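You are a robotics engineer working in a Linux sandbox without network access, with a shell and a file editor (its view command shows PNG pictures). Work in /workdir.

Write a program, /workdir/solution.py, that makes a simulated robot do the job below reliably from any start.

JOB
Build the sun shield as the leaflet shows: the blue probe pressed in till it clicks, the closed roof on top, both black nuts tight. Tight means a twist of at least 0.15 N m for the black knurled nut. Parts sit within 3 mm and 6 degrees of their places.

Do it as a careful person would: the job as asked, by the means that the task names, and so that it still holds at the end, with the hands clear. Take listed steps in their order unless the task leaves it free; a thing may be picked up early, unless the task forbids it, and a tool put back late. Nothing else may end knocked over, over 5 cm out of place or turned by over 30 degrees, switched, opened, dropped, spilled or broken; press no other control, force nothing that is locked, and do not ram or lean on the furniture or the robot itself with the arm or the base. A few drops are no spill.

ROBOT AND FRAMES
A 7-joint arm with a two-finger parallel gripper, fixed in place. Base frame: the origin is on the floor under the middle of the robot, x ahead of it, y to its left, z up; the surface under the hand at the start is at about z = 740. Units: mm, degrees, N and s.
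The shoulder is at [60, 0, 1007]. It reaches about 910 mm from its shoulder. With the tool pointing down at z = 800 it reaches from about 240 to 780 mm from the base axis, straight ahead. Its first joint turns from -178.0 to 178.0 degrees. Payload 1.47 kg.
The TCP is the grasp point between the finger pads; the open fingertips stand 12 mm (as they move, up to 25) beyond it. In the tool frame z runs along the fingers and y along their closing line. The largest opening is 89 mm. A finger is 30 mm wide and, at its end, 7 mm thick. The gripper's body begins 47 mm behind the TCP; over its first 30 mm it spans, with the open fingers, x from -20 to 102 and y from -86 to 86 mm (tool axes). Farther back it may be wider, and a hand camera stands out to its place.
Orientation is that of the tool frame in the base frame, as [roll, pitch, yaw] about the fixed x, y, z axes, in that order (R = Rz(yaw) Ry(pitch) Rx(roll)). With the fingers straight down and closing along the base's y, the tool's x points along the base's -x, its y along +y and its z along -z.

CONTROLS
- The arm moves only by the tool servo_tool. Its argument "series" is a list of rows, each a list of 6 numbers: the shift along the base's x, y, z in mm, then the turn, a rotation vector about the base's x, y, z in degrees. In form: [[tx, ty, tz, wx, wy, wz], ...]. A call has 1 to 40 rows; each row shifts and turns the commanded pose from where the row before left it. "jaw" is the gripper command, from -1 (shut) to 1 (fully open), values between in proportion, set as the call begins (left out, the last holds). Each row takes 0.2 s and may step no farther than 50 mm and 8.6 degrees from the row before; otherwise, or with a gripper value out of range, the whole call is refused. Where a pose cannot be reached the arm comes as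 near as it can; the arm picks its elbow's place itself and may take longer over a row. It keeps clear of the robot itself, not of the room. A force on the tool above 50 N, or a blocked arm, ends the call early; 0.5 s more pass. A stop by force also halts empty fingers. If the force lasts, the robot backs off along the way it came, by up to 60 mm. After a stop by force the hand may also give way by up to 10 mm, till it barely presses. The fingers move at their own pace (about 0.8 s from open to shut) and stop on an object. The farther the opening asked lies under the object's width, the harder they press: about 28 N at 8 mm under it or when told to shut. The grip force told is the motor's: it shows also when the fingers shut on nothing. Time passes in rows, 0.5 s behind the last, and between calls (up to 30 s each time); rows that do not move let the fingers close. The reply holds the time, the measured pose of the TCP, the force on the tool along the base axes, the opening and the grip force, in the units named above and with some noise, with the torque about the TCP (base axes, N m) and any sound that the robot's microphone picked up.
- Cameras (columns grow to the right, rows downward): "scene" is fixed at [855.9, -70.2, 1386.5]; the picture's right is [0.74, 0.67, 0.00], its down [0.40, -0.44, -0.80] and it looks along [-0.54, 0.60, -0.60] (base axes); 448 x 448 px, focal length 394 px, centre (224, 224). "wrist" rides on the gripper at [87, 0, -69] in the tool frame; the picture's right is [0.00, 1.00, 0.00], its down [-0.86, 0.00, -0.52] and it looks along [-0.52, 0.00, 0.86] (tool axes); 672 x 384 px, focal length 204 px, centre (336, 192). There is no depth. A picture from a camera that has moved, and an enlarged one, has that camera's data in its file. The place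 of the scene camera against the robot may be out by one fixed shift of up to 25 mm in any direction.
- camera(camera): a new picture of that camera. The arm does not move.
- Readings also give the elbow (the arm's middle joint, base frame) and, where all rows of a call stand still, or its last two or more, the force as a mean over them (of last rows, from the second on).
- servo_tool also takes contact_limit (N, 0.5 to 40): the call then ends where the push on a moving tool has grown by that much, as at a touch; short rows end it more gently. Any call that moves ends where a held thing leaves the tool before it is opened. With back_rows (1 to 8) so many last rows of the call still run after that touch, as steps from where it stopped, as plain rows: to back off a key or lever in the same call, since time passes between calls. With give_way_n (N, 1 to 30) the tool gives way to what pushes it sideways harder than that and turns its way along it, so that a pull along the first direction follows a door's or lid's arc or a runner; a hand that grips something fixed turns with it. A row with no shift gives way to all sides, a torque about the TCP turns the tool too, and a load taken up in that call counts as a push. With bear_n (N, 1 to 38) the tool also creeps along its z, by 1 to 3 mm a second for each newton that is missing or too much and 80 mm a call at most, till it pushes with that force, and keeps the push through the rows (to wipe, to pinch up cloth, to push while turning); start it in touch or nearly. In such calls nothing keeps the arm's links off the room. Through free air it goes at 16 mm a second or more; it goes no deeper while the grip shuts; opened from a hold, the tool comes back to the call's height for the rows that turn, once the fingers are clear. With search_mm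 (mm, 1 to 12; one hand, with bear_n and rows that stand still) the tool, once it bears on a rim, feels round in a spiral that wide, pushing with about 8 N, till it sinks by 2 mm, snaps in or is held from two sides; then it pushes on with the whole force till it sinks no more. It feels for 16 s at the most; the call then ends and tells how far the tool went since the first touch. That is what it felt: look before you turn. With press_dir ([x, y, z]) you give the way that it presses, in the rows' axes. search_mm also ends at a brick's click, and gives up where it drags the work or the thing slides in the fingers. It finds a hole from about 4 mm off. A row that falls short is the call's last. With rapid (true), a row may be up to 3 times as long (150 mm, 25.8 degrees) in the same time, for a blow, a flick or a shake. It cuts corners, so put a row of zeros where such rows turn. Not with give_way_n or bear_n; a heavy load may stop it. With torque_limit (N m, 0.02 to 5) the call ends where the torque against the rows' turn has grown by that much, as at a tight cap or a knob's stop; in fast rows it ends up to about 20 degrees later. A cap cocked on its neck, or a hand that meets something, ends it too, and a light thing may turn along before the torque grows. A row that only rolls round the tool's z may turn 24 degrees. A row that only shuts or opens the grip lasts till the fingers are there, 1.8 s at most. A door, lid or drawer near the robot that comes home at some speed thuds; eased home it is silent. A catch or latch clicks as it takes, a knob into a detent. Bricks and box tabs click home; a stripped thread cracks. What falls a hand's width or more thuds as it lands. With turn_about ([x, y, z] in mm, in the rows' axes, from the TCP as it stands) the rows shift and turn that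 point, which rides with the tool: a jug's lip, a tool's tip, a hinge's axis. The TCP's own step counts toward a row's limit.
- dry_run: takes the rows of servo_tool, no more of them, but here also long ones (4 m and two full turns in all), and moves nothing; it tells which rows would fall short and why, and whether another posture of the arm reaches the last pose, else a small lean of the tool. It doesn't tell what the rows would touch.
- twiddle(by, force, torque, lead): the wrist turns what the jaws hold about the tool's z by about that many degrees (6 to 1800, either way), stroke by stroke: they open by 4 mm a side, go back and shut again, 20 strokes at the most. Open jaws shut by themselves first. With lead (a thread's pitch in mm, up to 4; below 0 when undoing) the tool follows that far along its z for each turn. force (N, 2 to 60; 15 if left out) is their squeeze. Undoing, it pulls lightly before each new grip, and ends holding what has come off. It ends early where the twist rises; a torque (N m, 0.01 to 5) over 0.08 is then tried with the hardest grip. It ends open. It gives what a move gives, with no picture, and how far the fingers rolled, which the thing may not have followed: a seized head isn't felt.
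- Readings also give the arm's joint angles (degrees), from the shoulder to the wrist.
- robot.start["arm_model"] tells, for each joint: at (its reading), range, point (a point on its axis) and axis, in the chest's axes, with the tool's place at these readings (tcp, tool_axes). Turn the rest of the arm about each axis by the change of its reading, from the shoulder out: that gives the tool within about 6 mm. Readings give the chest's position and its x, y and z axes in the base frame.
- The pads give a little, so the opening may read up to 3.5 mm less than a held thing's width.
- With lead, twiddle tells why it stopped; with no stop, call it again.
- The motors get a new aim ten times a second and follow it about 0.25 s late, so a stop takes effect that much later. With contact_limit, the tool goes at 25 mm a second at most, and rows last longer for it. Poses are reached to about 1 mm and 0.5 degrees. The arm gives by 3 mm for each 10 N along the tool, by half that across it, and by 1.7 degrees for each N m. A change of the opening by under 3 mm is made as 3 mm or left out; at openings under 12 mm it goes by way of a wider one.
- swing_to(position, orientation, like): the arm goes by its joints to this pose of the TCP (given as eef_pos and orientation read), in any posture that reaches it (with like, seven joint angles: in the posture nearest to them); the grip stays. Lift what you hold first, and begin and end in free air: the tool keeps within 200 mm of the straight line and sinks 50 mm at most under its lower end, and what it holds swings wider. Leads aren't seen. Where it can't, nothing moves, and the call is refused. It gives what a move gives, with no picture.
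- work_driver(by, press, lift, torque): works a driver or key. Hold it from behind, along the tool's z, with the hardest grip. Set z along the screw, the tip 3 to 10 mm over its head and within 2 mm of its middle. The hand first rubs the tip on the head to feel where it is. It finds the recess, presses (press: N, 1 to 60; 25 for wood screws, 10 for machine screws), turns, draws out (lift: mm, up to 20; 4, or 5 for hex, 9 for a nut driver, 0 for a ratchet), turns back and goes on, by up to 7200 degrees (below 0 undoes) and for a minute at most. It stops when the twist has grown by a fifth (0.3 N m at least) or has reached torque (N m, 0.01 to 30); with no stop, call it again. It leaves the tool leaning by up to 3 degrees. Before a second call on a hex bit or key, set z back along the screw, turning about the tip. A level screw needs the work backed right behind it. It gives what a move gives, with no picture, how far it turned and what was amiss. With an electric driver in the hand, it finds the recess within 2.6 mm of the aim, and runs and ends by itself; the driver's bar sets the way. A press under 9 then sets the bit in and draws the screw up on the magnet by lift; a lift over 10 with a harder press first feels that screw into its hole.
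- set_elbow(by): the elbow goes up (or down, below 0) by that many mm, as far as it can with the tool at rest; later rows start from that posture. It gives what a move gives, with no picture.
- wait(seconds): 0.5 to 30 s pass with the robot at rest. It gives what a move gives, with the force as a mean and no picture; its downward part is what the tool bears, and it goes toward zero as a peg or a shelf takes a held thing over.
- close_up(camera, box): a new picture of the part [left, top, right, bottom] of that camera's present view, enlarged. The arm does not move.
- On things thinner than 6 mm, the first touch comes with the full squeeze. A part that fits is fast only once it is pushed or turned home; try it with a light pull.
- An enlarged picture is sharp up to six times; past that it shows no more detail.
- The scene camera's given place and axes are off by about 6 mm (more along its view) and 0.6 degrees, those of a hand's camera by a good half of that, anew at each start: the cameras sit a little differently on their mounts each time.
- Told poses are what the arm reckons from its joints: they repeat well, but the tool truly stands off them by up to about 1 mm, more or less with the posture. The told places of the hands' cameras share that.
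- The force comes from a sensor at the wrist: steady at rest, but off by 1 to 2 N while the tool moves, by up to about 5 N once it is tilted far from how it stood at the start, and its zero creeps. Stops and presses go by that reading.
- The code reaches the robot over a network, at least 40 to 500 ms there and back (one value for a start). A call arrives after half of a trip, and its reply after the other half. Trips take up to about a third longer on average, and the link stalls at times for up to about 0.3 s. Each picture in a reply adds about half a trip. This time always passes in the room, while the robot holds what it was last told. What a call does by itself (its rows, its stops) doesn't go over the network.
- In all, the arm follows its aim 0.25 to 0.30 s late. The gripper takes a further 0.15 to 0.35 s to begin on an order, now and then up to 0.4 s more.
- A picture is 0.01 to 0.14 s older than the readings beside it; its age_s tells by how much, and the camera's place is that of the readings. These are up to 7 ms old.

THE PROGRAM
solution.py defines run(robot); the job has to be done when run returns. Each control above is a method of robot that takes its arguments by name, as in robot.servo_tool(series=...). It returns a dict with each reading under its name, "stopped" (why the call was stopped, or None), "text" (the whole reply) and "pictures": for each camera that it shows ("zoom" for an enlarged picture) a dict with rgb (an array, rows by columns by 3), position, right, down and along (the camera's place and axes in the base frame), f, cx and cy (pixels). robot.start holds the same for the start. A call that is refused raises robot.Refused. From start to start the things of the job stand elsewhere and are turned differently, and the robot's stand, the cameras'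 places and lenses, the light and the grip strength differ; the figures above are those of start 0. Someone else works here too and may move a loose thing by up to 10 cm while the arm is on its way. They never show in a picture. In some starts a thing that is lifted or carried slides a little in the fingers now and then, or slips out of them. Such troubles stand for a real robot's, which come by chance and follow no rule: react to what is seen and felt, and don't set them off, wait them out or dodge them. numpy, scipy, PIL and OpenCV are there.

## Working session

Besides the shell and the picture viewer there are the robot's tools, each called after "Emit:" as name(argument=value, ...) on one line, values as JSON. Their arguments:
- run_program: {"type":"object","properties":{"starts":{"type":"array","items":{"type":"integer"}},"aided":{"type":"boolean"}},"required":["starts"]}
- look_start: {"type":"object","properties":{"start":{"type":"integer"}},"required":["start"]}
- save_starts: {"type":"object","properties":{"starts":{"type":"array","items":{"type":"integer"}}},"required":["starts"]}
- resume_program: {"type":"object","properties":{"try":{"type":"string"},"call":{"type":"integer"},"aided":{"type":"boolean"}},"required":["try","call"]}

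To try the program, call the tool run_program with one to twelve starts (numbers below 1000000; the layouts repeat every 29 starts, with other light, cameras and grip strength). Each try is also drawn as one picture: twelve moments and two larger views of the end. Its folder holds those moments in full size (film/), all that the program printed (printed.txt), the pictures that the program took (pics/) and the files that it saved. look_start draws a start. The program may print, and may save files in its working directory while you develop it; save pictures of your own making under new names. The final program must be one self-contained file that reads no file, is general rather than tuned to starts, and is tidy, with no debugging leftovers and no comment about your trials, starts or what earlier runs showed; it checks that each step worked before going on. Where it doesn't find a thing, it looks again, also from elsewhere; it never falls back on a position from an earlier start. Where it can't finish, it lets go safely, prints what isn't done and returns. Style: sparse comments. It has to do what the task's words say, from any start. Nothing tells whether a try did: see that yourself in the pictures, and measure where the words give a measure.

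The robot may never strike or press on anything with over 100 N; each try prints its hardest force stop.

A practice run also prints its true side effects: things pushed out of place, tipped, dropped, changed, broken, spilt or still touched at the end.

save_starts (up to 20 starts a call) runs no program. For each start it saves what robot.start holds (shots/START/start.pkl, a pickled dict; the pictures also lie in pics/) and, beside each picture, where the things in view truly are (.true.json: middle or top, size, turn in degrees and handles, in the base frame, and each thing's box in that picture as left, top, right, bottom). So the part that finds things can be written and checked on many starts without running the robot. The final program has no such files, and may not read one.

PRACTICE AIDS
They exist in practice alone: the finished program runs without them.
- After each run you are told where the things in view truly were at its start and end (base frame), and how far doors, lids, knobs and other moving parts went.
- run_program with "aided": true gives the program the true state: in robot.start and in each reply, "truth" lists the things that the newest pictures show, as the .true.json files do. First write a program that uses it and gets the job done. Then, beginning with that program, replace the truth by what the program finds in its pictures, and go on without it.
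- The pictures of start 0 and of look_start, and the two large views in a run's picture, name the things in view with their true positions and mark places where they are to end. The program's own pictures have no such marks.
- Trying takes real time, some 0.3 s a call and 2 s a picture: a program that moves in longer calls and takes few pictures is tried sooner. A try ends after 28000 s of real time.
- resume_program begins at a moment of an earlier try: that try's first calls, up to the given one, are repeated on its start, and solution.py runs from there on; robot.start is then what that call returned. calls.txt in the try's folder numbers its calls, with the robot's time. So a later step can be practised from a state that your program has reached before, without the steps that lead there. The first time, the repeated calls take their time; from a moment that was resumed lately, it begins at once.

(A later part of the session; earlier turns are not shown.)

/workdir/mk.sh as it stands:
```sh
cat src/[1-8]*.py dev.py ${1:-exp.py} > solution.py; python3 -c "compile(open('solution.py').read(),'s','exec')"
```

```bash
cd /workdir && sh mk.sh && cat runs/018_start8/printed.txt | cut -c1-200
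```

```text
28.2 calibrate [ 0.23  1.44 -6.17  0.31  0.13  0.25  2.78  3.57  0.37  0.1 ] 0.8904024767801858 4
28.2 stand [453.38 494.06 740.37] -44.89820478408284
32.3 locate probe [642.32 407.74 747.87] [-1.07  2.68  0.  ] 1.0
32.3 grip probe 15 True 0 8.4 -71.05143450277085
42.6 locate probe [642.74 407.27 747.87] [ 0.43 -0.46  0.  ] 0.8255813953488372
44.8 locate probe [642.63 408.05 747.87] [-0.11  0.78  0.  ] 0.5795454545454546
46.5 locate probe [642.88 408.   747.87] [0.13 0.73 0.  ] 0.5227272727272727
54.1 track [-0.01  0.08  0.  ] 0.09907412209329891 0.9795918367346939
54.1 held [-0.87 -0.16 25.39] [-0.61 -0.82  0.32 -0.25  0.28 -0.17] 0.8289473684210527 0.8289473684210527 0.8289473684210527
64.6 held [-1.6  -0.04 25.59] [-1.16  0.12  0.68 -0.05 -0.88 -0.03] 0.8552631578947368 0.8552631578947368 0.6933333333333334
64.6 socket [ 0.36 -0.01  0.  ] 0.5849056603773585
66.0 held [-1.84 -0.02 25.79] [-1.09  0.01  1.16 -0.03 -0.3  -0.02] 0.8157894736842105 0.8157894736842105 0.72
74.7 enter (0, 0, 0) [ 1.04 -0.13 77.22] [-0.61 -0.47  0.84]
75.6 held [-1.68  0.02 25.59] [-0.84  0.03  0.93 -0.05  0.16 -0.04] 0.881578947368421 0.881578947368421 0.76
84.3 enter (0, 0, 0) [ 0.18 -0.16 75.48] [-1.21 -1.07  1.04]
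85.1 held [-1.65 -0.01 25.  ] [-0.8  -0.04  0.34 -0.04 -3.49 -0.03] 0.7866666666666666 0.7866666666666666 0.7733333333333333
93.8 enter (0, 1.1, 0) [-0.08  1.64 77.89] [0.19 0.13 0.54]
94.7 held [-1.85  0.   25.23] [-0.72  0.01  0.82 -0.03 -0.23 -0.02] 0.7631578947368421 0.7631578947368421 0.7631578947368421
100.9 enter (0, -1.1, 0) [ 0.35 -1.62 75.51] [0.19 0.13 1.34]
101.7 held [-1.86  0.03 25.02] [-0.73  0.02  0.6  -0.01 -0.74 -0.01] 0.7162162162162162 0.7162162162162162 0.7162162162162162
107.9 enter (1.1, 0, 0) [ 1.37 -0.07 76.91] [-0.21  0.23  0.04]
108.7 held [-1.87  0.05 25.05] [-0.63  0.02  0.73 -0.02 -0.01 -0.02] 0.7466666666666667 0.7466666666666667 0.7432432432432432
115.0 enter (-1.1, 0, 0) [-0.45 -0.07 76.88] [-0.01 -0.47  0.44]
115.8 held [-1.98  0.04 25.12] [-0.76 -0.01  0.79 -0.01 -0.21 -0.01] 0.76 0.76 0.7466666666666667
122.0 enter (0, 0, 1.2) [ 0.41 -0.29 76.54] [-0.41  0.03  0.64]
122.8 held [-1.77  0.07 24.6 ] [-0.52  0.03  0.3   0.02 -2.48  0.02] 0.68 0.68 0.68
129.0 enter (0, 0, -1.2) [ 0.57 -0.18 75.94] [ 0.49 -0.17  0.54]
129.9 held [-1.51  0.1  23.83] [-0.12  0.02 -0.35  0.01 -3.07  0.01] 0.6666666666666666 0.6666666666666666 0.6666666666666666
137.9 enter (1.4, 1.4, 0) [ 1.8   1.62 77.51] [-0.01 -0.17  0.34]
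138.7 held [-1.63  0.09 23.89] [ 0.01 -0.01 -0.07  0.02 -0.18  0.02] 0.6666666666666666 0.6666666666666666 0.68
148.9 enter (-1.4, -1.4, 0) [ 0.06 -0.91 75.2 ] [ 2.19 -1.87  0.64]
149.9 held [-1.43 -0.04 23.56] [ 0.23 -0.13 -0.38 -0.03 -0.83 -0.04] 0.6666666666666666 0.6666666666666666 0.6666666666666666
160.1 enter (1.4, -1.4, 0) [ 0.75 -1.54 74.76] [-1.71  1.83  1.54]
161.1 held [-1.33  0.17 23.49] [ 0.39  0.21 -0.39  0.04  0.22  0.05] 0.6933333333333334 0.6933333333333334 0.7066666666666667
167.5 enter (-1.4, 1.4, 0) [-1.04  1.36 77.09] [-0.21 -0.37  2.34]
probe: the probe did not find its way in; trying again.
   refused [{'like': [36.93763408374159, 6.492581161428497, 3.966554257049944e-17, 117.50637328674077, 34.451997087429184, 52.11466284827407, 87.38463025548711]}] [53.0, 17.6, 5.6, 136.5, 17.2, -49.3,
   refused [{}, {'like': [36.93763408374159, 6.492581161428497, 3.966554257049944e-17, 117.50637328674077, 34.451997087429184, 52.11466284827407, 87.38463025548711]}] [53.0, 17.6, 5.6, 136.5, 17.2, -4
185.6 put down [425.1  379.22 770.92] [-0.1  -0.22  1.18]
193.3 track [ 0.02 -0.08  0.  ] -0.1484483663587639 0.9693877551020408
197.7 probe gap 0 [-0.14  0.09 57.  ] [-0.    0.   -3.94 -3.78  0.01 -0.  ] 0.07954545454545454
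197.7 probe gap 4 [-0.14  0.09 57.  ] [-0.01  0.   -0.01 -0.1  -1.19 -0.  ] 0.022988505747126436
197.7 probe gap 8 [-0.14  0.09 57.  ] [-0.01  0.   -0.46 -0.46 -1.18 -0.  ] 0.034482758620689655
202.3 locate probe [420.53 393.35 747.87] [-0.86  1.29  0.  ] 1.0
202.3 grip probe 15 True 0 2.6 -70.65376763296699
212.8 locate probe [419.24 392.87 747.87] [-1.29 -0.48  0.  ] 0.011363636363636364
probe: the probe has moved; trying again.
217.2 track [-0.27  0.11  0.  ] 0.05032939151180926 0.9744897959183674
221.6 probe gap 0 [ 0.21  0.01 57.  ] [-0.    0.   -3.96 -3.9  -0.43 -0.  ] 0.09090909090909091
221.6 probe gap 4 [ 0.21  0.01 57.  ] [-0.    0.   -5.28 -4.67 -0.78 -0.  ] 0.04597701149425287
221.6 probe gap 8 [ 0.21  0.01 57.  ] [-0.   -0.    2.74  2.27 -1.04  0.  ] 0.05747126436781609
225.8 locate probe [375.03 467.   747.87] [-0.25  0.68  0.  ] 1.0
225.8 grip probe 47 False 35 38.6 -152.4414592277182
237.7 locate probe [375.32 467.05 747.87] [0.29 0.05 0.  ] 0.9186046511627907
239.9 locate probe [375.17 466.99 747.87] [-0.15 -0.06  0.  ] 0.9310344827586207
241.9 locate probe [375.23 467.07 747.87] [0.06 0.08 0.  ] 0.9069767441860465
259.0 put down [390.88 389.21 764.87] [0.52 0.39 1.03]
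269.1 locate probe [383.02 388.55 747.87] [-1.26  1.23  0.  ] 1.0
269.1 grip probe 15 True 0 2.5 -62.51998395649648
279.2 locate probe [383.39 388.84 747.87] [0.37 0.29 0.  ] 0.7790697674418605
281.4 locate probe [383.32 388.66 747.87] [-0.07 -0.18  0.  ] 0.6818181818181818
283.2 locate probe [383.21 389.04 747.87] [-0.18  0.2   0.  ] 0.48863636363636365
290.3 track [ 0.1  -0.07  0.  ] -0.0507200405216679 0.9744897959183674
290.3 held [-0.49 -0.08 24.83] [-0.47 -0.1  -0.47  0.03  0.22  0.02] 0.8289473684210527 0.8289473684210527 0.8289473684210527
300.8 held [-0.28 -0.03 24.72] [ 0.24  0.04 -0.15  0.01 -1.1   0.01] 0.7894736842105263 0.7894736842105263 0.7894736842105263
300.8 socket [0.64 0.01 0.  ] 0.5518867924528302
302.2 held [-0.02 -0.01 24.48] [ 0.44  0.03 -0.44  0.    0.22  0.  ] 0.7631578947368421 0.7631578947368421 0.7631578947368421
310.7 enter (0, 0, 0) [ 0.78  0.54 73.81] [-0.56  0.25  2.66]
323.3 pressed [ 0.04  0.38 66.53] 1
331.4 track [0.14 0.03 0.  ] -0.06544283339272283 0.9744897959183674
336.9 probe gap 0 [ 0.   -0.28 57.  ] [ 0.04  0.   -1.1  -1.54  0.67  0.  ] 0.7159090909090909
336.9 probe gap 4 [ 0.   -0.28 57.  ] [ 0.    0.   -4.79 -1.74  0.63  0.  ] 0.7159090909090909
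336.9 probe gap 8 [ 0.   -0.28 57.  ] [-0.02  0.   -8.37 -2.02  0.57  0.  ] 0.7159090909090909
341.4 locate ring [583.77 546.18 740.37] [2.34 0.06 0.  ] 1.0
341.4 grip ring 56 False 42.0 43.3 -10.589539713733505
352.4 locate ring [584.1  545.95 740.37] [ 0.33 -0.23  0.  ] 0.9625
354.6 locate ring [584.05 545.9  740.37] [-0.05 -0.05  0.  ] 0.95625
356.6 locate ring [584.21 545.96 740.37] [0.17 0.06 0.  ] 0.96875
376.8 put down [231.22 593.78 767.48] [0.58 0.32 1.62]
385.9 locate ring [283.12 480.44 740.37] [-0.3   0.32  0.  ] 1.0
385.9 grip ring 56 True 0 2.5 102.19328067816606
394.9 locate ring [282.68 480.14 740.37] [-0.44 -0.3   0.  ] 0.99375
397.1 locate ring [282.95 480.32 740.37] [0.27 0.18 0.  ] 0.98125
399.1 locate ring [282.89 480.28 740.37] [-0.06 -0.04  0.  ] 0.9875
406.5 track [-0.4  -0.01  0.  ] 0.14009291915675703 0.9693877551020408
406.5 held [ 3.89 -0.01 22.51] [-0.17  0.14 -0.23  0.08  0.15  0.08] 0.84375 0.84375 0.85
411.4 held [ 3.75 -0.01 22.59] [-0.14  0.    0.08  0.   -0.02  0.02] 0.7875 0.7875 0.7875
419.3 enter (0, 0, 0) [  0.49   0.03 125.05] [-0.04  0.14 -0.05]
429.7 sink [ 0.28  0.25 46.05] [ 0.05 -0.21  0.55]
434.0 track [ 0.05 -0.03  0.  ] 0.13679065331496076 0.7551020408163265
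434.0 seated? ring [-0.19  0.58  1.11] [ 0.02  0.03 -0.02] 0.93125
439.4 locate ring [330.83 658.14 740.37] [-0.32 -0.19  0.  ] 1.0
439.4 grip ring 56 True 0 0.5 89.4499699313438
448.7 locate ring [330.64 658.05 740.37] [-0.19 -0.1   0.  ] 0.98125
450.9 locate ring [330.54 657.96 740.37] [-0.1  -0.09  0.  ] 0.99375
452.9 locate ring [330.73 658.08 740.37] [0.18 0.12 0.  ] 0.975
463.3 track [-0.02  0.17  0.  ] 0.287437649328524 1.0
463.3    top [-0.17  0.59 46.  ] -0.03829952435768291 0.9166666666666666
463.3 held [ 3.51 -0.   22.69] [-0.21 -0.54 -0.14 -0.04  0.1   0.03] 0.8375 0.8375 0.8375
468.4 held [ 3.46 -0.01 22.7 ] [-0.05 -0.01  0.01 -0.02  0.02  0.02] 0.7625 0.7625 0.7625
475.4 enter (0, 0, 0) [  0.2    0.29 124.42] [-0.28 -0.41  0.06]
484.5 sink [ 0.37  0.22 64.33] [ 0.01 -0.42  0.63]
488.4 track [-0.15 -0.69  0.  ] 0.753607502724094 0.5916666666666667
488.4    top [ 3.48 -1.47 46.  ] 1.3701278325982287 0.3484848484848485
488.4 seated? ring [-0.19  0.67  0.32] [ 0.04 -0.04 -0.16] 0.96875
493.8 locate ring [231.06 594.61 740.37] [0.4  0.53 0.  ] 1.0
493.8 grip ring 56 True 0 1.9 -10.577966862939444
503.7 locate ring [230.95 594.66 740.37] [-0.11  0.05  0.  ] 0.94375
505.9 locate ring [231.13 594.99 740.37] [0.19 0.33 0.  ] 0.975
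507.9 locate ring [230.92 594.72 740.37] [-0.21 -0.27  0.  ] 0.93125
514.9 track [0.95 0.39 0.  ] 1.137672341769985 0.5916666666666667
514.9    top [-0.37  0.85 64.  ] -0.08480218942952433 0.9166666666666666
514.9 held [ 3.58  0.01 22.2 ] [-0.66 -0.77  0.06 -0.03  0.13  0.08] 0.89375 0.89375 0.89375
519.8 held [ 3.82  0.   21.98] [ 0.24 -0.01 -0.22 -0.04  0.1   0.06] 0.8 0.8 0.4875
529.4 enter (0, 0, 0) [ -0.09  -0.25 124.84] [-0.71  2.59  1.23]
536.7 sink [ 0.02  0.1  82.45] [-1.7  -1.28  4.7 ]
541.1 track [-0.22 -0.13  0.  ] 0.2982500924024407 0.5666666666666667
541.1    top [ 0.36  0.28 64.  ] 0.46074097407694126 0.3409090909090909
541.1 seated? ring [0.7  0.33 0.46] [-0.06  0.15  0.26] 0.9
547.4 locate roof [540.39 407.38 740.37] [ 1.04 -0.38  0.  ] 1.0
547.4 grip roof 56 False 20.0 21.6 -23.104163037239115
557.8 locate roof [540.61 407.38 740.37] [ 0.21 -0.    0.  ] 1.0
560.0 locate roof [541.   407.36 740.37] [ 0.39 -0.02  0.  ] 1.0
562.0 locate roof [541.05 407.56 740.37] [0.05 0.21 0.  ] 0.946969696969697
580.9 put down [319.35 487.76 763.43] [0.25 0.64 0.17]
589.7 locate roof [319.63 488.34 740.37] [ 0.28 -1.41  0.  ] 1.0
589.7 grip roof 56 True 0 1.9 -23.00867204546747
599.7 locate roof [319.94 488.66 740.37] [0.3  0.31 0.  ] 0.9772727272727273
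601.9 locate roof [319.79 488.75 740.37] [-0.15  0.1   0.  ] 0.8904109589041096
603.9 locate roof [320.26 488.69 740.37] [ 0.47 -0.06  0.  ] 0.9318181818181818
611.1 track [0.12 0.09 0.  ] -0.3589580840608164 0.5666666666666667
611.1    top [ 0.67  0.4  82.  ] 0.34711326998075265 0.8787878787878788
611.1 held [ 3.91 -0.1  22.86] [-1.23  0.18  0.11  0.04  0.09  0.39] 0.8787878787878788 0.8787878787878788 0.8787878787878788
616.0 held [ 3.6  -0.09 23.18] [-0.31  0.01  0.33 -0.05 -0.17  0.01] 0.7803030303030303 0.7803030303030303 0.5757575757575758
623.0 enter (0, 0, 0) [ -0.69  -0.01 123.95] [-0.28  0.57  0.02]
627.9 sink [-0.69  0.21 99.75] [-1.19  0.3   4.07]
632.1 track [-0.9  -0.08  0.  ] 0.004679959015192026 0.49166666666666664
632.1    top [-2.22 -1.43 82.  ] -2.457525199492153 0.2878787878787879
632.1 seated? roof [0.89 0.35 1.61] [ 0.12 -0.03  0.26] 0.8106060606060606
637.7 locate nut [551.27 634.23 740.37] [-0.53 -0.08  0.  ] 1.0
637.7 grip nut 24 True 22 22.2 59.99999999999999
649.4 locate nut [551.2  634.05 740.37] [-0.07 -0.18  0.  ] 1.0
651.6 locate nut [551.46 633.71 740.37] [ 0.26 -0.34  0.  ] 0.97
653.6 locate nut [551.12 634.06 740.37] [-0.34  0.35  0.  ] 0.85
661.5 track [0.54 0.37 0.  ] 0.48527068107529203 0.475
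661.5    top [  0.62   0.19 100.  ] 0.24435895502188032 0.9015151515151515
661.5 held [-12.99  -0.07  28.33] [-1.53 -0.04  0.67 -0.01  0.71 -0.  ] 0.66 0.66 0.68
666.2 held [-13.67  -0.04  28.5 ] [-0.68  0.03  0.17 -0.02  0.8  -0.  ] 0.66 0.66 0.66
674.9 enter (0, 0, 0) [ 29.86  -1.06 124.36] [-2.01 -0.42 -0.68]
680.7 sink [ 29.83   0.47 120.95] [-0.45  0.13  0.02]
684.5 track [ 0.14 -0.24  0.  ] -0.2816884291094084 0.475
684.5    top [  0.56   0.29 100.  ] 0.17397225138020644 0.696969696969697
686.3 nut [ 29.92  -0.1  121.56] [ 0.06 -0.07 -0.  ] 1.0
691.3 nut [ 29.92  -0.06 121.64] [ 0.08 -0.08 -0.  ] 1.0
720.7 nut [ 29.8    0.03 121.1 ] [ 0.06 -0.08 -0.  ] 1.0
750.4 nut [ 30.05  -0.02 120.74] [ 0.12 -0.07  0.  ] 1.0
780.1 nut [ 29.99  -0.02 119.73] [ 0.08 -0.09  0.  ] 1.0
810.1 nut [ 29.85   0.11 118.99] [ 0.06 -0.07  0.  ] 1.0
841.7 nut [ 29.91   0.06 118.49] [ 0.1  -0.09 -0.  ] 0.97
873.9 nut [ 30.05  -0.01 117.98] [ 0.1  -0.08  0.  ] 0.95
892.6 track [0.38 0.01 0.  ] -0.2140196689308027 0.4666666666666667
892.6    top [  0.55   0.41 100.  ] 0.15621688100259234 0.7272727272727273
894.4 nut [ 29.91  -0.05 117.66] [ 0.05 -0.06  0.  ] 0.97
899.0 locate nut [560.38 302.78 740.37] [-1.26  2.12  0.  ] 1.0
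899.0 grip nut 24 True 0 0.3 45.00000000000001
909.3 locate nut [560.2  302.74 740.37] [-0.18 -0.04  0.  ] 1.0
911.5 locate nut [560.09 302.56 740.37] [-0.11 -0.18  0.  ] 0.97
913.5 locate nut [560.19 302.81 740.37] [0.1  0.25 0.  ] 0.86
919.9 track [0.03 0.07 0.  ] -0.22035778848237442 0.49166666666666664
919.9    top [  0.55   0.34 100.  ] 0.1953990212749659 0.7196969696969697
919.9 held [-0.97 -0.11 28.08] [-0.89  0.06  0.55  0.   -0.33 -0.  ] 0.49 0.49 0.49
925.0 held [-0.93 -0.08 27.08] [ 0.04  0.03 -1.01 -0.01  0.7  -0.  ] 0.61 0.61 0.61
932.8 enter (0, 0, 0) [-30.41  -0.79 126.37] [-2.62 -1.19  1.16]
945.1 sink [-30.55  -1.68 121.36] [-0.26 -0.31  0.24]
949.1 track [-0.19 -0.2   0.  ] 0.11447219990685653 0.48333333333333334
949.1    top [  0.68   0.44 100.  ] 0.04670123696269002 0.5
950.9 nut [-29.96  -0.12 121.31] [ 0.08 -0.08 -0.  ] 1.0
955.8 nut [-29.89  -0.05 121.91] [ 0.07 -0.07  0.  ] 1.0
985.4 nut [-29.98   0.1  121.06] [ 0.06 -0.08  0.  ] 1.0
1016.7 nut [-30.02   0.01 120.51] [ 0.09 -0.11 -0.  ] 1.0
1045.8 nut [-30.    -0.02 119.81] [ 0.09 -0.09 -0.  ] 1.0
1077.7 nut [-30.11   0.02 119.09] [ 0.08 -0.09 -0.  ] 1.0
1107.9 nut [-30.12  -0.15 118.47] [ 0.11 -0.11 -0.  ] 0.97
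1137.9 nut [-30.27  -0.23 117.93] [ 0.08 -0.09 -0.  ] 0.93
1157.2 track [-0.14 -0.42  0.  ] -0.20314847975777184 0.4666666666666667
1157.2    top [  0.6    0.33 100.  ] 0.34256864657456276 0.48484848484848486
1159.0 nut [-30.17   0.29 116.96] [ 0.02 -0.04 -0.  ] 0.97
DONE
```

Emit:
run_program(starts=[0,1,3,4,5,6,7,9,10,11], aided=true)

```text
start 0: the program ran to its end; ended at 904 s after 437 calls; force stops 0; side effects: none; picture: runs/020_start0/film.png
truly, at the start (base frame, mm): white louvre ring middle [195.0, 510.0, 749.0], turned 85.0 degrees; white louvre ring middle [402.0, 599.0, 749.0], turned 79.0 degrees; white louvre ring middle [517.0, 552.0, 749.0], turned -158.0 degrees; white shield roof middle [622.0, 389.0, 749.0], turned -67.0 degrees; blue air probe middle [417.0, 307.0, 747.0], turned 98.0 degrees; black knurled nut middle [255.0, 412.0, 747.0], turned -58.0 degrees; black knurled nut middle [504.0, 341.0, 747.0], turned 129.0 degrees
truly, at the end (base frame, mm): white louvre ring middle [454.0, 423.0, 831.0], turned 135.0 degrees; white louvre ring middle [454.0, 422.0, 813.0], turned 135.0 degrees; white louvre ring middle [454.0, 423.0, 795.0], turned 135.0 degrees; white shield roof middle [454.0, 423.0, 849.0], turned -45.0 degrees; black knurled nut middle [432.0, 444.0, 865.0], turned -111.0 degrees; black knurled nut middle [475.0, 402.0, 865.0], turned 69.0 degrees; shield stand middle [454.0, 423.0, 805.0], turned -45.0 degrees; wooden probe holder middle [468.0, 260.0, 747.0], turned -45.0 degrees; shield leaflet middle [707.0, 684.0, 873.0], turned -42.0 degrees; scrap tray middle [364.0, 753.0, 754.0], turned -45.0 degrees
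63478054e-05 1.0
534.0    top [  0.41   0.17 100.  ] -0.534519808849808 0.7045454545454546
535.7 nut [ 30.13  -0.26 119.42] [ 0.1 -0.1  0. ] 0.97
541.4 nut [ 29.91  -0.63 119.64] [ 0.13 -0.17  0.  ] 1.0
562.1 nut [ 29.96  -0.81 118.51] [-0.05  0.04 -0.  ] 0.98
nut: a move fell short; trying again.
571.5 track [ 0.06 -0.08  0.  ] 0.0006851156181255647 1.0
571.5    top [  0.44   0.12 100.  ] -0.5686603911497627 0.696969696969697
573.4 nut [ 29.94   0.12 120.23] [ 0.05 -0.08 -0.  ] 0.96
578.9 nut [ 29.93  -0.28 119.19] [ 0.15 -0.16 -0.  ] 0.99
602.6 nut [ 29.99  -0.67 117.62] [-0.02  0.01  0.  ] 0.94
nut: a move fell short; trying again.
612.0 track [-0.12  0.04  0.  ] -0.0010325697995767769 1.0
612.0    top [  0.42   0.13 100.  ] -0.6818684523217087 0.696969696969697
613.8 nut [ 30.23  -0.25 118.63] [ 0.1  -0.08 -0.  ] 0.97
619.5 nut [ 30.18  -0.6  118.36] [ 0.14 -0.15  0.  ] 0.94
636.0 track [-0.04  0.08  0.  ] -0.00035451228112037825 1.0
636.0    top [  0.48   0.15 100.  ] -0.6061032069884789 0.7121212121212122
637.8 nut [ 30.16  -0.33 118.77] [ 0.11 -0.07 -0.  ] 0.98
642.3 locate nut [255.81 412.42 740.67] [-0.17  0.19  0.  ] 0.88
642.3 grip nut 24 True 0 0.1 59.99999999999999
651.7 locate nut [256.33 412.03 740.67] [ 0.52 -0.38  0.  ] 0.99
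654.0 locate nut [256.06 412.19 740.67] [-0.28  0.16  0.  ] 0.99
656.1 locate nut [255.84 412.12 740.67] [-0.21 -0.07  0.  ] 0.93
663.3 track [ 0.03 -0.11  0.  ] 0.0002829826651975509 1.0
663.3    top [  0.48   0.13 100.  ] -0.58725211757681 0.7121212121212122
669.2 held [-1.59  0.16 28.43] [-1.37  1.19  0.7   0.23  0.16  0.  ] 0.7 0.7 0.7
678.9 enter (0, 0, 0) [-29.99  -0.71 124.6 ] [-0.36 -0.74  0.58]
684.9 sink [-30.23  -0.99 121.5 ] [ 0.04 -0.29  0.25]
688.8 track [ 0.06 -0.46  0.  ] 0.542519993181088 1.0
688.8    top [  0.53   0.25 100.  ] -0.6777791643244768 0.5075757575757576
690.5 nut [-30.22   0.1  121.48] [ 0.03 -0.05  0.  ] 1.0
695.5 nut [-29.99   0.29 121.86] [ 0.06 -0.03  0.  ] 1.0
719.2 nut [-29.95   0.58 121.8 ] [-0.1   0.13  0.  ] 1.0
754.3 nut [-30.     0.47 120.57] [ 0.1 -0.1 -0. ] 1.0
787.0 nut [-30.     0.42 119.88] [ 0.08 -0.08 -0.  ] 1.0
819.6 nut [-29.97   0.5  119.02] [ 0.07 -0.07 -0.  ] 1.0
851.8 nut [-29.92   0.56 118.36] [ 0.08 -0.07 -0.  ] 1.0
882.2 nut [-30.03   0.54 117.88] [ 0.07 -0.09  0.  ] 0.95
901.9 track [-0.7   0.21  0.  ] 0.21855731185212335 1.0
901.9    top [  0.44   0.19 100.  ] -0.4011916158234783 0.5378787878787878
903.7 nut [-29.6    0.24 117.29] [ 0.06 -0.01 -0.  ] 0.98
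DONE

start 1: the program ran to its end; ended at 1033 s after 440 calls; force stops 0; side effects: none; picture: runs/020_start1/film.png
truly, at the start (base frame, mm): white louvre ring middle [211.0, 359.0, 749.0], turned -71.0 degrees; white louvre ring middle [292.0, 587.0, 749.0], turned -5.0 degrees; white louvre ring middle [453.0, 534.0, 749.0], turned -106.0 degrees; white shield roof middle [480.0, 381.0, 749.0], turned -175.0 degrees; blue air probe middle [386.0, 338.0, 747.0], turned 167.0 degrees; black knurled nut middle [380.0, 238.0, 747.0], turned 150.0 degrees; black knurled nut middle [440.0, 295.0, 747.0], turned -71.0 degrees; wooden probe holder middle [327.0, 260.0, 747.0], turned -45.0 degrees; shield stand middle [313.0, 423.0, 805.0], turned -45.0 degrees
truly, at the end (base frame, mm): white louvre ring middle [313.0, 423.0, 795.0], turned -45.0 degrees; white louvre ring middle [313.0, 423.0, 813.0], turned -45.0 degrees; white louvre ring middle [313.0, 424.0, 831.0], turned -45.0 degrees; white shield roof middle [313.0, 424.0, 849.0], turned 135.0 degrees; black knurled nut middle [291.0, 444.0, 865.0], turned 151.0 degrees; black knurled nut middle [334.0, 402.0, 865.0], turned -109.0 degrees; shield stand middle [312.0, 423.0, 805.0], turned -45.0 degrees; wooden probe holder middle [327.0, 260.0, 747.0], turned -45.0 degrees; shield leaflet middle [570.0, 688.0, 873.0], turned -48.0 degrees; scrap tray middle [223.0, 753.0, 754.0], turned -45.0 degrees
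.15] [-0.76  0.77  0.  ] 0.88
692.0 grip nut 24 True 0 0.1 29.999999999999996
702.4 locate nut [380.14 237.81 739.15] [-0.85  0.68  0.  ] 1.0
705.1 locate nut [379.96 237.71 739.15] [-0.18 -0.1   0.  ] 0.96
707.6 locate nut [379.97 237.87 739.15] [0.01 0.16 0.  ] 0.89
715.8 track [ 0.11 -0.14  0.  ] -0.0001836608250300742 1.0
715.8    top [ -0.45   0.68 100.  ] 0.17873060226600046 0.6893939393939394
nut: the nut slipped out; trying again.
724.1 track [-0.04  0.35  0.  ] -0.0023255597951390428 1.0
724.1    top [ -0.47   0.64 100.  ] 0.1999277664280612 0.6893939393939394
726.2 nut [-29.14   0.01 128.24] [ 0.05  0.07 -0.  ] 0.16
731.7 locate nut [378.43 235.84 739.15] [-0.51  0.37  0.  ] 0.88
731.7 grip nut 24 True 0 0.2 45.00000000000001
742.4 locate nut [377.5  236.45 739.15] [-0.93  0.62  0.  ] 1.0
745.1 locate nut [377.25 236.49 739.15] [-0.25  0.04  0.  ] 1.0
747.6 locate nut [377.27 236.56 739.15] [0.02 0.06 0.  ] 0.89
755.9 track [-0.23  0.09  0.  ] -0.4879035814300323 1.0
755.9    top [ -0.45   0.62 100.  ] 0.17793995988455436 0.6893939393939394
762.3 held [-2.11  0.06 27.36] [-1.02  0.28 -0.19  0.05  0.07 -0.  ] 0.66 0.66 0.66
773.2 enter (0, 0, 0) [-30.12   1.28 129.49] [0.45 1.05 2.04]
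774.5 held [-2.19  0.08 27.42] [-0.07  0.03  0.06  0.01 -0.06  0.  ] 0.68 0.68 0.68
785.3 enter (0, 0, 0) [-30.1   -0.66 129.14] [0.35 0.15 0.04]
786.4 held [-2.17  0.07 27.4 ] [ 0.02 -0.01 -0.01  0.    0.04  0.  ] 0.68 0.68 0.68
794.9 enter (0, 1.1, 0) [-30.4    1.05 129.65] [0.35 0.05 0.44]
796.0 held [-2.14  0.07 27.37] [ 0.03  0.   -0.03  0.    0.01  0.  ] 0.68 0.68 0.68
804.4 enter (0, -1.1, 0) [-29.89  -1.53 124.68] [-0.54 -0.23  0.28]
811.2 sink [-30.46  -1.82 121.68] [0.09 0.26 0.07]
815.7 track [ 0.05 -0.35  0.  ] 0.0019229769508228856 1.0
815.7    top [ -0.49   0.65 100.  ] 0.040424659375020155 0.4621212121212121
817.8 nut [-30.32  -0.18 121.89] [ 0.04 -0.11  0.  ] 1.0
823.5 nut [-30.31  -0.1  121.94] [ 0.06 -0.06  0.  ] 1.0
855.5 nut [-30.61  -0.2  121.42] [ 0.07 -0.11  0.  ] 1.0
886.1 nut [-31.1   -0.1  120.92] [ 0.03 -0.08  0.  ] 1.0
917.0 nut [-31.18  -0.16 120.32] [ 0.09 -0.08 -0.  ] 1.0
947.3 nut [-31.3   -0.09 119.47] [ 0.06 -0.07  0.  ] 1.0
978.2 nut [-31.44   0.06 118.59] [ 0.05 -0.06  0.  ] 0.97
1010.0 nut [-31.65   0.09 118.25] [ 0.06 -0.08  0.  ] 0.95
1029.9 track [-1.05  0.26  0.  ] 0.13874968463125015 1.0
1029.9    top [ -0.44   0.66 100.  ] 0.2747363913128993 0.48484848484848486
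1032.0 nut [-30.48   0.11 117.84] [ 0.   -0.08 -0.  ] 0.97
DONE

start 3: the program ran to its end; ended at 498 s after 307 calls; force stops 0; side effects: none; picture: runs/020_start3/film.png
truly, at the start (base frame, mm): white louvre ring middle [265.0, 482.0, 749.0], turned -65.0 degrees; white louvre ring middle [357.0, 550.0, 749.0], turned -41.0 degrees; white louvre ring middle [453.0, 593.0, 749.0], turned 117.0 degrees; white shield roof middle [634.0, 423.0, 749.0], turned -164.0 degrees; blue air probe middle [428.0, 283.0, 747.0], turned 40.0 degrees; black knurled nut middle [387.0, 356.0, 747.0], turned -77.0 degrees; black knurled nut middle [586.0, 538.0, 747.0], turned 85.0 degrees; wooden probe holder middle [468.0, 260.0, 747.0], turned -45.0 degrees; shield stand middle [454.0, 423.0, 805.0], turned -45.0 degrees
truly, at the end (base frame, mm): white louvre ring middle [454.0, 423.0, 831.0], turned -45.0 degrees; white louvre ring middle [454.0, 423.0, 795.0], turned -45.0 degrees; white louvre ring middle [454.0, 423.0, 813.0], turned 135.0 degrees; white shield roof middle [454.0, 423.0, 849.0], turned 135.0 degrees; black knurled nut middle [475.0, 401.0, 867.0], turned 114.0 degrees; black knurled nut middle [586.0, 538.0, 747.0], turned 85.0 degrees; shield stand middle [454.0, 423.0, 805.0], turned -45.0 degrees; wooden probe holder middle [466.0, 263.0, 747.0], turned -45.0 degrees; shield leaflet middle [696.0, 683.0, 873.0], turned -51.0 degrees; scrap tray middle [364.0, 753.0, 754.0], turned -45.0 degrees
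93939393939394
292.3 track [ 0.23 -0.24  0.  ] 0.01473949856250556 1.0
292.3    top [-0.85  0.21 82.  ] 0.14063545476111017 0.946969696969697
297.3 held [ 4.86  0.11 22.41] [0.75 0.61 0.11 0.11 0.24 0.07] 0.8181818181818182 0.8181818181818182 0.5378787878787878
304.6 enter (0, 0, 0) [ -0.04   0.06 124.78] [ 0.16 -0.04 -0.03]
311.5 sink [  0.1    0.2  100.18] [-0.03 -0.14  0.54]
315.5 track [0.54 0.14 0.  ] -0.00945979551610776 0.9333333333333333
315.5    top [-4.86 -2.28 82.  ] 0.2852100491773797 0.5833333333333334
315.5 seated? roof [-0.37  0.27  0.88] [-0.07 -0.11 -0.07] 0.7803030303030303
321.1 locate nut [387.79 355.79 740.99] [-1.01  0.37  0.  ] 0.88
321.1 grip nut 24 True 12 18.7 -149.99999999999997
333.5 locate nut [388.16 356.02 740.99] [0.37 0.23 0.  ] 1.0
335.8 locate nut [388.17 355.8  740.99] [ 0.01 -0.21  0.  ] 1.0
337.9 locate nut [388.46 356.12 740.99] [0.29 0.31 0.  ] 0.96
347.1 track [-0.49  0.1   0.  ] -0.005511493546521251 1.0
347.1    top [ -0.2   -0.19 100.  ] -0.08208698704441986 0.8787878787878788
352.4 held [11.25  0.23 28.61] [ 0.68 -0.43 -0.35 -0.04  0.55  0.  ] 0.79 0.79 0.79
360.0 enter (0, 0, 0) [ 29.93   0.3  124.36] [ 0.23 -0.08  0.07]
365.9 sink [ 30.76   0.28 122.15] [ 0.03 -0.07  0.17]
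370.3 track [ 0.08 -0.03  0.  ] 0.000922747336176144 1.0
370.3    top [ -0.3    0.01 100.  ] 0.3181318338729966 0.6666666666666666
372.1 nut [ 29.73  -0.22 122.15] [ 0.06 -0.11  0.  ] 1.0
377.2 nut [ 29.52  -0.27 122.2 ] [ 0.08 -0.12 -0.  ] 1.0
401.1 nut [ 29.95   0.09 122.06] [-0.09  0.16 -0.  ] 0.96
nut: a move fell short; trying again.
410.8 track [ 0.11 -0.11  0.  ] 0.0013551576162740275 1.0
410.8    top [ -0.16   0.07 100.  ] 0.34455547875788284 0.6666666666666666
412.6 nut [ 29.83  -0.04 121.15] [ 0.06 -0.07  0.  ] 1.0
418.1 nut [ 29.43  -0.21 121.52] [ 0.1  -0.15 -0.  ] 1.0
439.6 nut [ 29.87   0.27 121.28] [-0.09  0.18 -0.  ] 0.96
nut: a move fell short; trying again.
452.7 track [0.1  0.05 0.  ] 0.0008354904499867644 1.0
452.7    top [ -0.02  -0.01 100.  ] 0.21112039768337354 0.6742424242424242
454.5 nut [ 29.46  -0.1  120.56] [ 0.03 -0.12  0.  ] 1.0
460.0 nut [ 29.41  -0.27 120.68] [ 0.12 -0.13 -0.  ] 1.0
481.7 nut [ 29.87   0.1  120.56] [-0.06  0.18 -0.  ] 0.96
nut: a move fell short; trying again.
nut: the hand cannot rise; trying again.
nut: the hand cannot rise; trying again.
nut: the hand cannot rise; trying again.
nut: the hand cannot rise; trying again.
nut: the hand cannot rise; trying again.
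GIVEUP too many attempts failed

start 4: the program ran to its end; ended at 649 s after 358 calls; force stops 0; side effects: none; picture: runs/020_start4/film.png
truly, at the start (base frame, mm): white louvre ring middle [154.0, 549.0, 749.0], turned 116.0 degrees; white louvre ring middle [282.0, 622.0, 749.0], turned 169.0 degrees; white louvre ring middle [312.0, 385.0, 749.0], turned -136.0 degrees; white shield roof middle [502.0, 590.0, 749.0], turned -134.0 degrees; blue air probe middle [238.0, 509.0, 747.0], turned -120.0 degrees; black knurled nut middle [349.0, 305.0, 747.0], turned 117.0 degrees; black knurled nut middle [475.0, 422.0, 747.0], turned 11.0 degrees; wooden probe holder middle [397.0, 331.0, 747.0], turned -45.0 degrees; shield stand middle [383.0, 494.0, 805.0], turned -45.0 degrees
truly, at the end (base frame, mm): white louvre ring middle [384.0, 494.0, 831.0], turned 135.0 degrees; white louvre ring middle [383.0, 494.0, 813.0], turned 135.0 degrees; white louvre ring middle [384.0, 494.0, 795.0], turned 135.0 degrees; white shield roof middle [384.0, 494.0, 849.0], turned -45.0 degrees; black knurled nut middle [349.0, 305.0, 747.0], turned 117.0 degrees; black knurled nut middle [405.0, 472.0, 866.0], turned 88.0 degrees; shield stand middle [383.0, 493.0, 805.0], turned -45.0 degrees; wooden probe holder middle [397.0, 331.0, 747.0], turned -45.0 degrees; shield leaflet middle [645.0, 769.0, 873.0], turned -43.0 degrees; scrap tray middle [293.0, 824.0, 754.0], turned -45.0 degrees
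013842144544469193 1.0
411.0    top [-0.55  0.33 82.  ] -0.21902633271145078 0.9015151515151515
416.5 held [ 4.35  0.1  22.72] [ 0.07 -0.23 -0.29 -0.07  0.06 -0.31] 0.7954545454545454 0.7954545454545454 0.7954545454545454
423.9 enter (0, 0, 0) [ -0.18  -0.26 126.79] [ 0.23 -0.37 -0.25]
431.3 sink [ -0.25   0.38 100.59] [-0.22 -0.74  0.33]
435.6 track [ 0.2  -0.06  0.  ] -0.7544763821485105 0.95
435.6    top [ 3.78 -0.14 82.  ] 0.04350077459059776 0.25757575757575757
435.6 seated? roof [-0.73  0.16  0.44] [0.17 0.05 0.12] 0.7954545454545454
441.3 locate nut [474.41 422.31 740.59] [-1.29  0.39  0.  ] 1.0
441.3 grip nut 24 True 0 1.7 -30.00000000000003
452.6 locate nut [474.33 422.66 740.59] [-0.09  0.35  0.  ] 0.99
455.2 locate nut [474.14 422.73 740.59] [-0.19  0.06  0.  ] 0.99
457.7 locate nut [474.57 422.56 740.59] [ 0.43 -0.16  0.  ] 0.9
465.7 track [0.14 0.13 0.  ] -0.0005648439596086519 1.0
465.7    top [ -0.71   0.22 100.  ] 0.1066896861888722 0.9015151515151515
471.2 held [ 0.41  0.1  27.66] [ 0.05 -0.01 -0.15 -0.03  0.14 -0.  ] 0.62 0.62 0.64
479.3 enter (0, 0, 0) [ 30.29   0.01 124.95] [-0.03 -0.39  0.24]
485.9 sink [ 30.5   -0.49 121.95] [ 0.39 -0.21 -0.02]
490.2 track [-0.05  0.15  0.  ] -0.0008650290302227859 1.0
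490.2    top [ -0.71   0.46 100.  ] -0.15533313790089665 0.7045454545454546
492.2 nut [ 30.11  -0.25 121.67] [ 0.07 -0.09  0.  ] 1.0
497.9 nut [ 30.05  -0.35 122.2 ] [ 0.08 -0.1   0.  ] 1.0
519.2 nut [ 30.31  -0.33 121.14] [-0.06  0.1  -0.  ] 1.0
548.4 nut [ 30.19  -0.32 120.53] [-0.09  0.08 -0.  ] 1.0
nut: a move fell short; trying again.
558.8 track [ 0.15 -0.32  0.  ] 0.4341639007078584 1.0
558.8    top [ -0.35   0.41 100.  ] -0.3618825762766562 0.6742424242424242
561.7 nut [ 29.88  -0.15 120.45] [ 0.06 -0.08 -0.  ] 1.0
567.9 nut [ 29.77  -0.29 120.58] [ 0.09 -0.11  0.  ] 1.0
588.7 nut [ 30.23  -0.17 119.98] [-0.06  0.12 -0.  ] 1.0
nut: a move fell short; trying again.
599.9 track [0.07 0.17 0.  ] 0.24459225244640947 1.0
599.9    top [ -0.25   0.38 100.  ] -0.38225933506328147 0.6818181818181818
602.0 nut [ 29.88  -0.24 120.04] [ 0.07 -0.09  0.  ] 1.0
608.4 nut [ 29.66  -0.25 119.71] [ 0.06 -0.09  0.  ] 1.0
631.2 nut [ 30.23  -0.21 119.24] [-0.04  0.11  0.  ] 1.0
nut: a move fell short; trying again.
nut: the hand cannot rise; trying again.
nut: the hand cannot rise; trying again.
nut: the hand cannot rise; trying again.
nut: the hand cannot rise; trying again.
nut: the hand cannot rise; trying again.
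GIVEUP too many attempts failed

start 5: the program ran to its end; ended at 805 s after 346 calls; force stops 0; side effects: none; picture: runs/020_start5/film.png
truly, at the start (base frame, mm): white louvre ring middle [207.0, 510.0, 749.0], turned -42.0 degrees; white louvre ring middle [315.0, 550.0, 749.0], turned 57.0 degrees; white louvre ring middle [307.0, 330.0, 749.0], turned -44.0 degrees; white shield roof middle [479.0, 520.0, 749.0], turned 38.0 degrees; blue air probe middle [547.0, 332.0, 747.0], turned -21.0 degrees; black knurled nut middle [269.0, 433.0, 747.0], turned -58.0 degrees; black knurled nut middle [524.0, 290.0, 747.0], turned 140.0 degrees; wooden probe holder middle [433.0, 225.0, 747.0], turned -45.0 degrees
truly, at the end (base frame, mm): white louvre ring middle [419.0, 387.0, 831.0], turned -44.0 degrees; white louvre ring middle [419.0, 387.0, 813.0], turned 136.0 degrees; white louvre ring middle [419.0, 387.0, 795.0], turned -45.0 degrees; white shield roof middle [419.0, 387.0, 849.0], turned -44.0 degrees; black knurled nut middle [397.0, 409.0, 865.0], turned -110.0 degrees; black knurled nut middle [440.0, 367.0, 865.0], turned 119.0 degrees; shield stand middle [418.0, 388.0, 805.0], turned -45.0 degrees; wooden probe holder middle [433.0, 225.0, 747.0], turned -45.0 degrees; shield leaflet middle [665.0, 651.0, 873.0], turned -49.0 degrees; scrap tray middle [329.0, 718.0, 754.0], turned -45.0 degrees
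] [-0.   -0.24  0.  ] 0.79
319.5 track [ 0.46 -0.58  0.  ] -0.14270777347979902 1.0
319.5    top [  0.67   0.11 100.  ] 0.13600212785433996 0.8939393939393939
325.0 held [-0.39 -0.17 28.27] [-0.32 -0.32  0.59 -0.04  0.26  0.  ] 0.76 0.76 0.76
332.1 enter (0, 0, 0) [ 29.22   0.49 126.21] [ 0.02 -0.25 -0.05]
337.1 sink [ 29.65   0.2  121.41] [-0.07  0.    0.22]
342.0 track [-0.03  0.15  0.  ] -0.2484397958251634 0.9814814814814815
342.0    top [  0.81  -0.05 100.  ] -0.19414833716049884 0.7045454545454546
343.5 nut [ 30.27  -0.22 121.81] [ 0.1  -0.05  0.  ] 1.0
348.4 nut [ 30.49  -0.12 121.65] [ 0.07 -0.02 -0.  ] 1.0
379.4 nut [ 30.42  -0.11 120.99] [ 0.07 -0.06 -0.  ] 1.0
410.2 nut [ 30.37  -0.06 120.1 ] [ 0.05 -0.06 -0.  ] 1.0
440.4 nut [ 30.54  -0.07 119.59] [ 0.08 -0.06 -0.  ] 1.0
470.1 nut [ 30.45   0.   119.06] [ 0.05 -0.06 -0.  ] 1.0
500.2 nut [ 30.67  -0.04 118.3 ] [ 0.09 -0.08 -0.  ] 0.98
530.5 nut [ 30.4   -0.01 117.54] [ 0.05 -0.09  0.  ] 0.93
550.3 track [ 0.46 -0.05  0.  ] -0.3269246247561455 1.0
550.3    top [  0.88  -0.22 100.  ] -0.5288944897450847 0.7121212121212122
552.0 nut [ 29.89   0.1  117.78] [ 0.04 -0.04 -0.  ] 0.98
556.8 locate nut [269.66 431.89 742.02] [ 1.07 -0.23  0.  ] 0.88
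556.8 grip nut 24 True 0 0.1 59.99999999999999
566.4 locate nut [269.88 432.42 742.02] [0.23 0.53 0.  ] 0.99
568.6 locate nut [270.18 432.35 742.02] [ 0.29 -0.07  0.  ] 1.0
570.6 locate nut [270.21 432.47 742.02] [0.03 0.13 0.  ] 0.97
577.0 track [-0.24  0.19  0.  ] -0.37635033380669825 1.0
577.0    top [  0.9   -0.26 100.  ] -0.5434451296660541 0.75
581.8 held [-0.24 -0.1  28.07] [-0.44 -0.73  0.68 -0.13 -1.05 -0.  ] 0.72 0.72 0.72
587.3 enter (0, 0, 0) [-30.39  -0.3  126.42] [-0.05  0.07  0.01]
592.3 sink [-30.67   0.27 121.32] [-0.28  0.13  0.19]
596.1 track [ 0.   -0.28  0.  ] 0.1880125448156491 1.0
596.1    top [  0.94  -0.19 100.  ] -0.42579134336884294 0.5075757575757576
598.0 nut [-29.73   0.04 121.47] [ 0.06 -0.02  0.  ] 1.0
602.8 nut [-29.59   0.39 121.4 ] [0.03 0.   0.  ] 1.0
632.8 nut [-29.65   0.47 121.02] [ 0.06 -0.07 -0.  ] 1.0
663.9 nut [-29.81   0.41 120.53] [ 0.08 -0.09 -0.  ] 1.0
696.8 nut [-29.95   0.4  119.67] [ 0.07 -0.07 -0.  ] 1.0
729.8 nut [-30.18   0.32 119.11] [ 0.09 -0.1  -0.  ] 1.0
760.2 nut [-30.18   0.32 118.2 ] [ 0.1  -0.07 -0.  ] 0.99
803.0 track [-0.48  0.33  0.  ] -0.17689565161464316 1.0
803.0    top [  1.37  -0.23 100.  ] 0.22589512101018272 0.5227272727272727
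804.7 nut [-29.86  -0.01 118.04] [ 0.06 -0.03 -0.  ] 0.99
DONE

start 6: the program ran to its end; ended at 817 s after 406 calls; force stops 0; side effects: none; picture: runs/020_start6/film.png
truly, at the start (base frame, mm): white louvre ring middle [395.0, 248.0, 749.0], turned 111.0 degrees; white louvre ring middle [578.0, 457.0, 749.0], turned 139.0 degrees; white louvre ring middle [380.0, 446.0, 749.0], turned -94.0 degrees; white shield roof middle [691.0, 314.0, 749.0], turned 10.0 degrees; blue air probe middle [509.0, 73.0, 747.0], turned -1.0 degrees; black knurled nut middle [342.0, 356.0, 747.0], turned -28.0 degrees; black knurled nut middle [556.0, 222.0, 747.0], turned -61.0 degrees; shield stand middle [489.0, 317.0, 805.0], turned -45.0 degrees; black clamp knob middle [283.0, 764.0, 849.0], turned -45.0 degrees; orange battery cover middle [283.0, 764.0, 829.0], turned -45.0 degrees; scrap tray middle [400.0, 647.0, 754.0], turned -45.0 degrees; green cell middle [283.0, 740.0, 790.0], turned -45.0 degrees
truly, at the end (base frame, mm): white louvre ring middle [488.0, 315.0, 795.0], turned 133.0 degrees; white louvre ring middle [489.0, 316.0, 813.0], turned 133.0 degrees; white louvre ring middle [489.0, 316.0, 831.0], turned -47.0 degrees; white shield roof middle [489.0, 316.0, 849.0], turned -47.0 degrees; black knurled nut middle [468.0, 338.0, 865.0], turned -76.0 degrees; black knurled nut middle [509.0, 294.0, 865.0], turned 15.0 degrees; shield stand middle [488.0, 316.0, 805.0], turned -47.0 degrees; wooden probe holder middle [503.0, 154.0, 747.0], turned -45.0 degrees; shield leaflet middle [736.0, 573.0, 873.0], turned -44.0 degrees; scrap tray middle [400.0, 647.0, 754.0], turned -45.0 degrees

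nut: a move fell short; trying again.
472.3 track [ 0.86 -0.68  0.  ] 0.35610913497993124 1.0
472.3    top [  0.44  -0.25 100.  ] -1.545155654017492 0.696969696969697
474.0 nut [ 30.05  -0.23 119.31] [ 0.1  -0.08 -0.  ] 0.96
479.3 nut [ 30.2   -0.44 119.25] [ 0.14 -0.1  -0.  ] 1.0
501.0 nut [ 29.81  -0.3  118.47] [-0.15  0.08 -0.  ] 0.97
nut: a move fell short; trying again.
509.0 track [0.26 0.03 0.  ] 0.0020691746740055805 1.0
509.0    top [  0.44  -0.31 100.  ] -0.6718526558469193 0.696969696969697
510.6 nut [ 29.86  -0.18 119.07] [ 0.08 -0.08 -0.  ] 0.96
516.0 nut [ 30.08  -0.41 118.41] [ 0.16 -0.1  -0.  ] 0.98
549.3 track [ 0.18 -0.43  0.  ] 0.5392249143422418 1.0
549.3    top [  0.54  -0.3  100.  ] -1.4825727680584464 0.696969696969697
550.8 nut [ 30.28  -0.17 118.2 ] [ 0.09 -0.07  0.  ] 0.97
554.5 locate nut [342.08 355.73 740.56] [0.33 0.15 0.  ] 0.88
554.5 grip nut 24 True 0 0.1 45.00000000000001
563.5 locate nut [342.21 355.77 740.56] [0.13 0.03 0.  ] 1.0
565.6 locate nut [342.41 355.4  740.56] [ 0.2  -0.37  0.  ] 1.0
567.5 locate nut [342.19 355.65 740.56] [-0.22  0.25  0.  ] 0.9
574.1 track [0.19 0.12 0.  ] 0.0008570583007951882 1.0
574.1    top [  0.49  -0.34 100.  ] -0.5525037209694972 0.6893939393939394
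579.4 held [-0.5  -0.08 28.55] [-0.43  0.67  0.81  0.16  0.29 -0.  ] 0.86 0.86 0.86
586.8 enter (0, 0, 0) [-29.94  -0.34 124.  ] [-1.36  0.13  0.29]
592.4 sink [-30.68  -0.6  121.4 ] [-0.15  0.31  0.23]
596.8 track [-0.07  0.14  0.  ] -0.0010112804738184877 1.0
596.8    top [  0.59  -0.32 100.  ] -0.7241129207767472 0.4696969696969697
599.0 nut [-29.89  -0.18 121.77] [ 0.08 -0.07  0.  ] 1.0
604.4 nut [-29.85  -0.11 121.74] [ 0.08 -0.08 -0.  ] 1.0
625.7 nut [-30.32   0.1  121.68] [-0.16  0.06 -0.  ] 1.0
nut: a move fell short; trying again.
635.0 track [ 0.01 -0.29  0.  ] -0.2853654771714389 1.0
635.0    top [  0.5   -0.28 100.  ] -0.5415903541966145 0.48484848484848486
637.2 nut [-29.95  -0.   120.9 ] [ 0.06 -0.06  0.  ] 1.0
643.1 nut [-29.74  -0.04 121.42] [ 0.1  -0.08 -0.  ] 1.0
672.5 nut [-29.64  -0.12 120.78] [ 0.11 -0.09 -0.  ] 1.0
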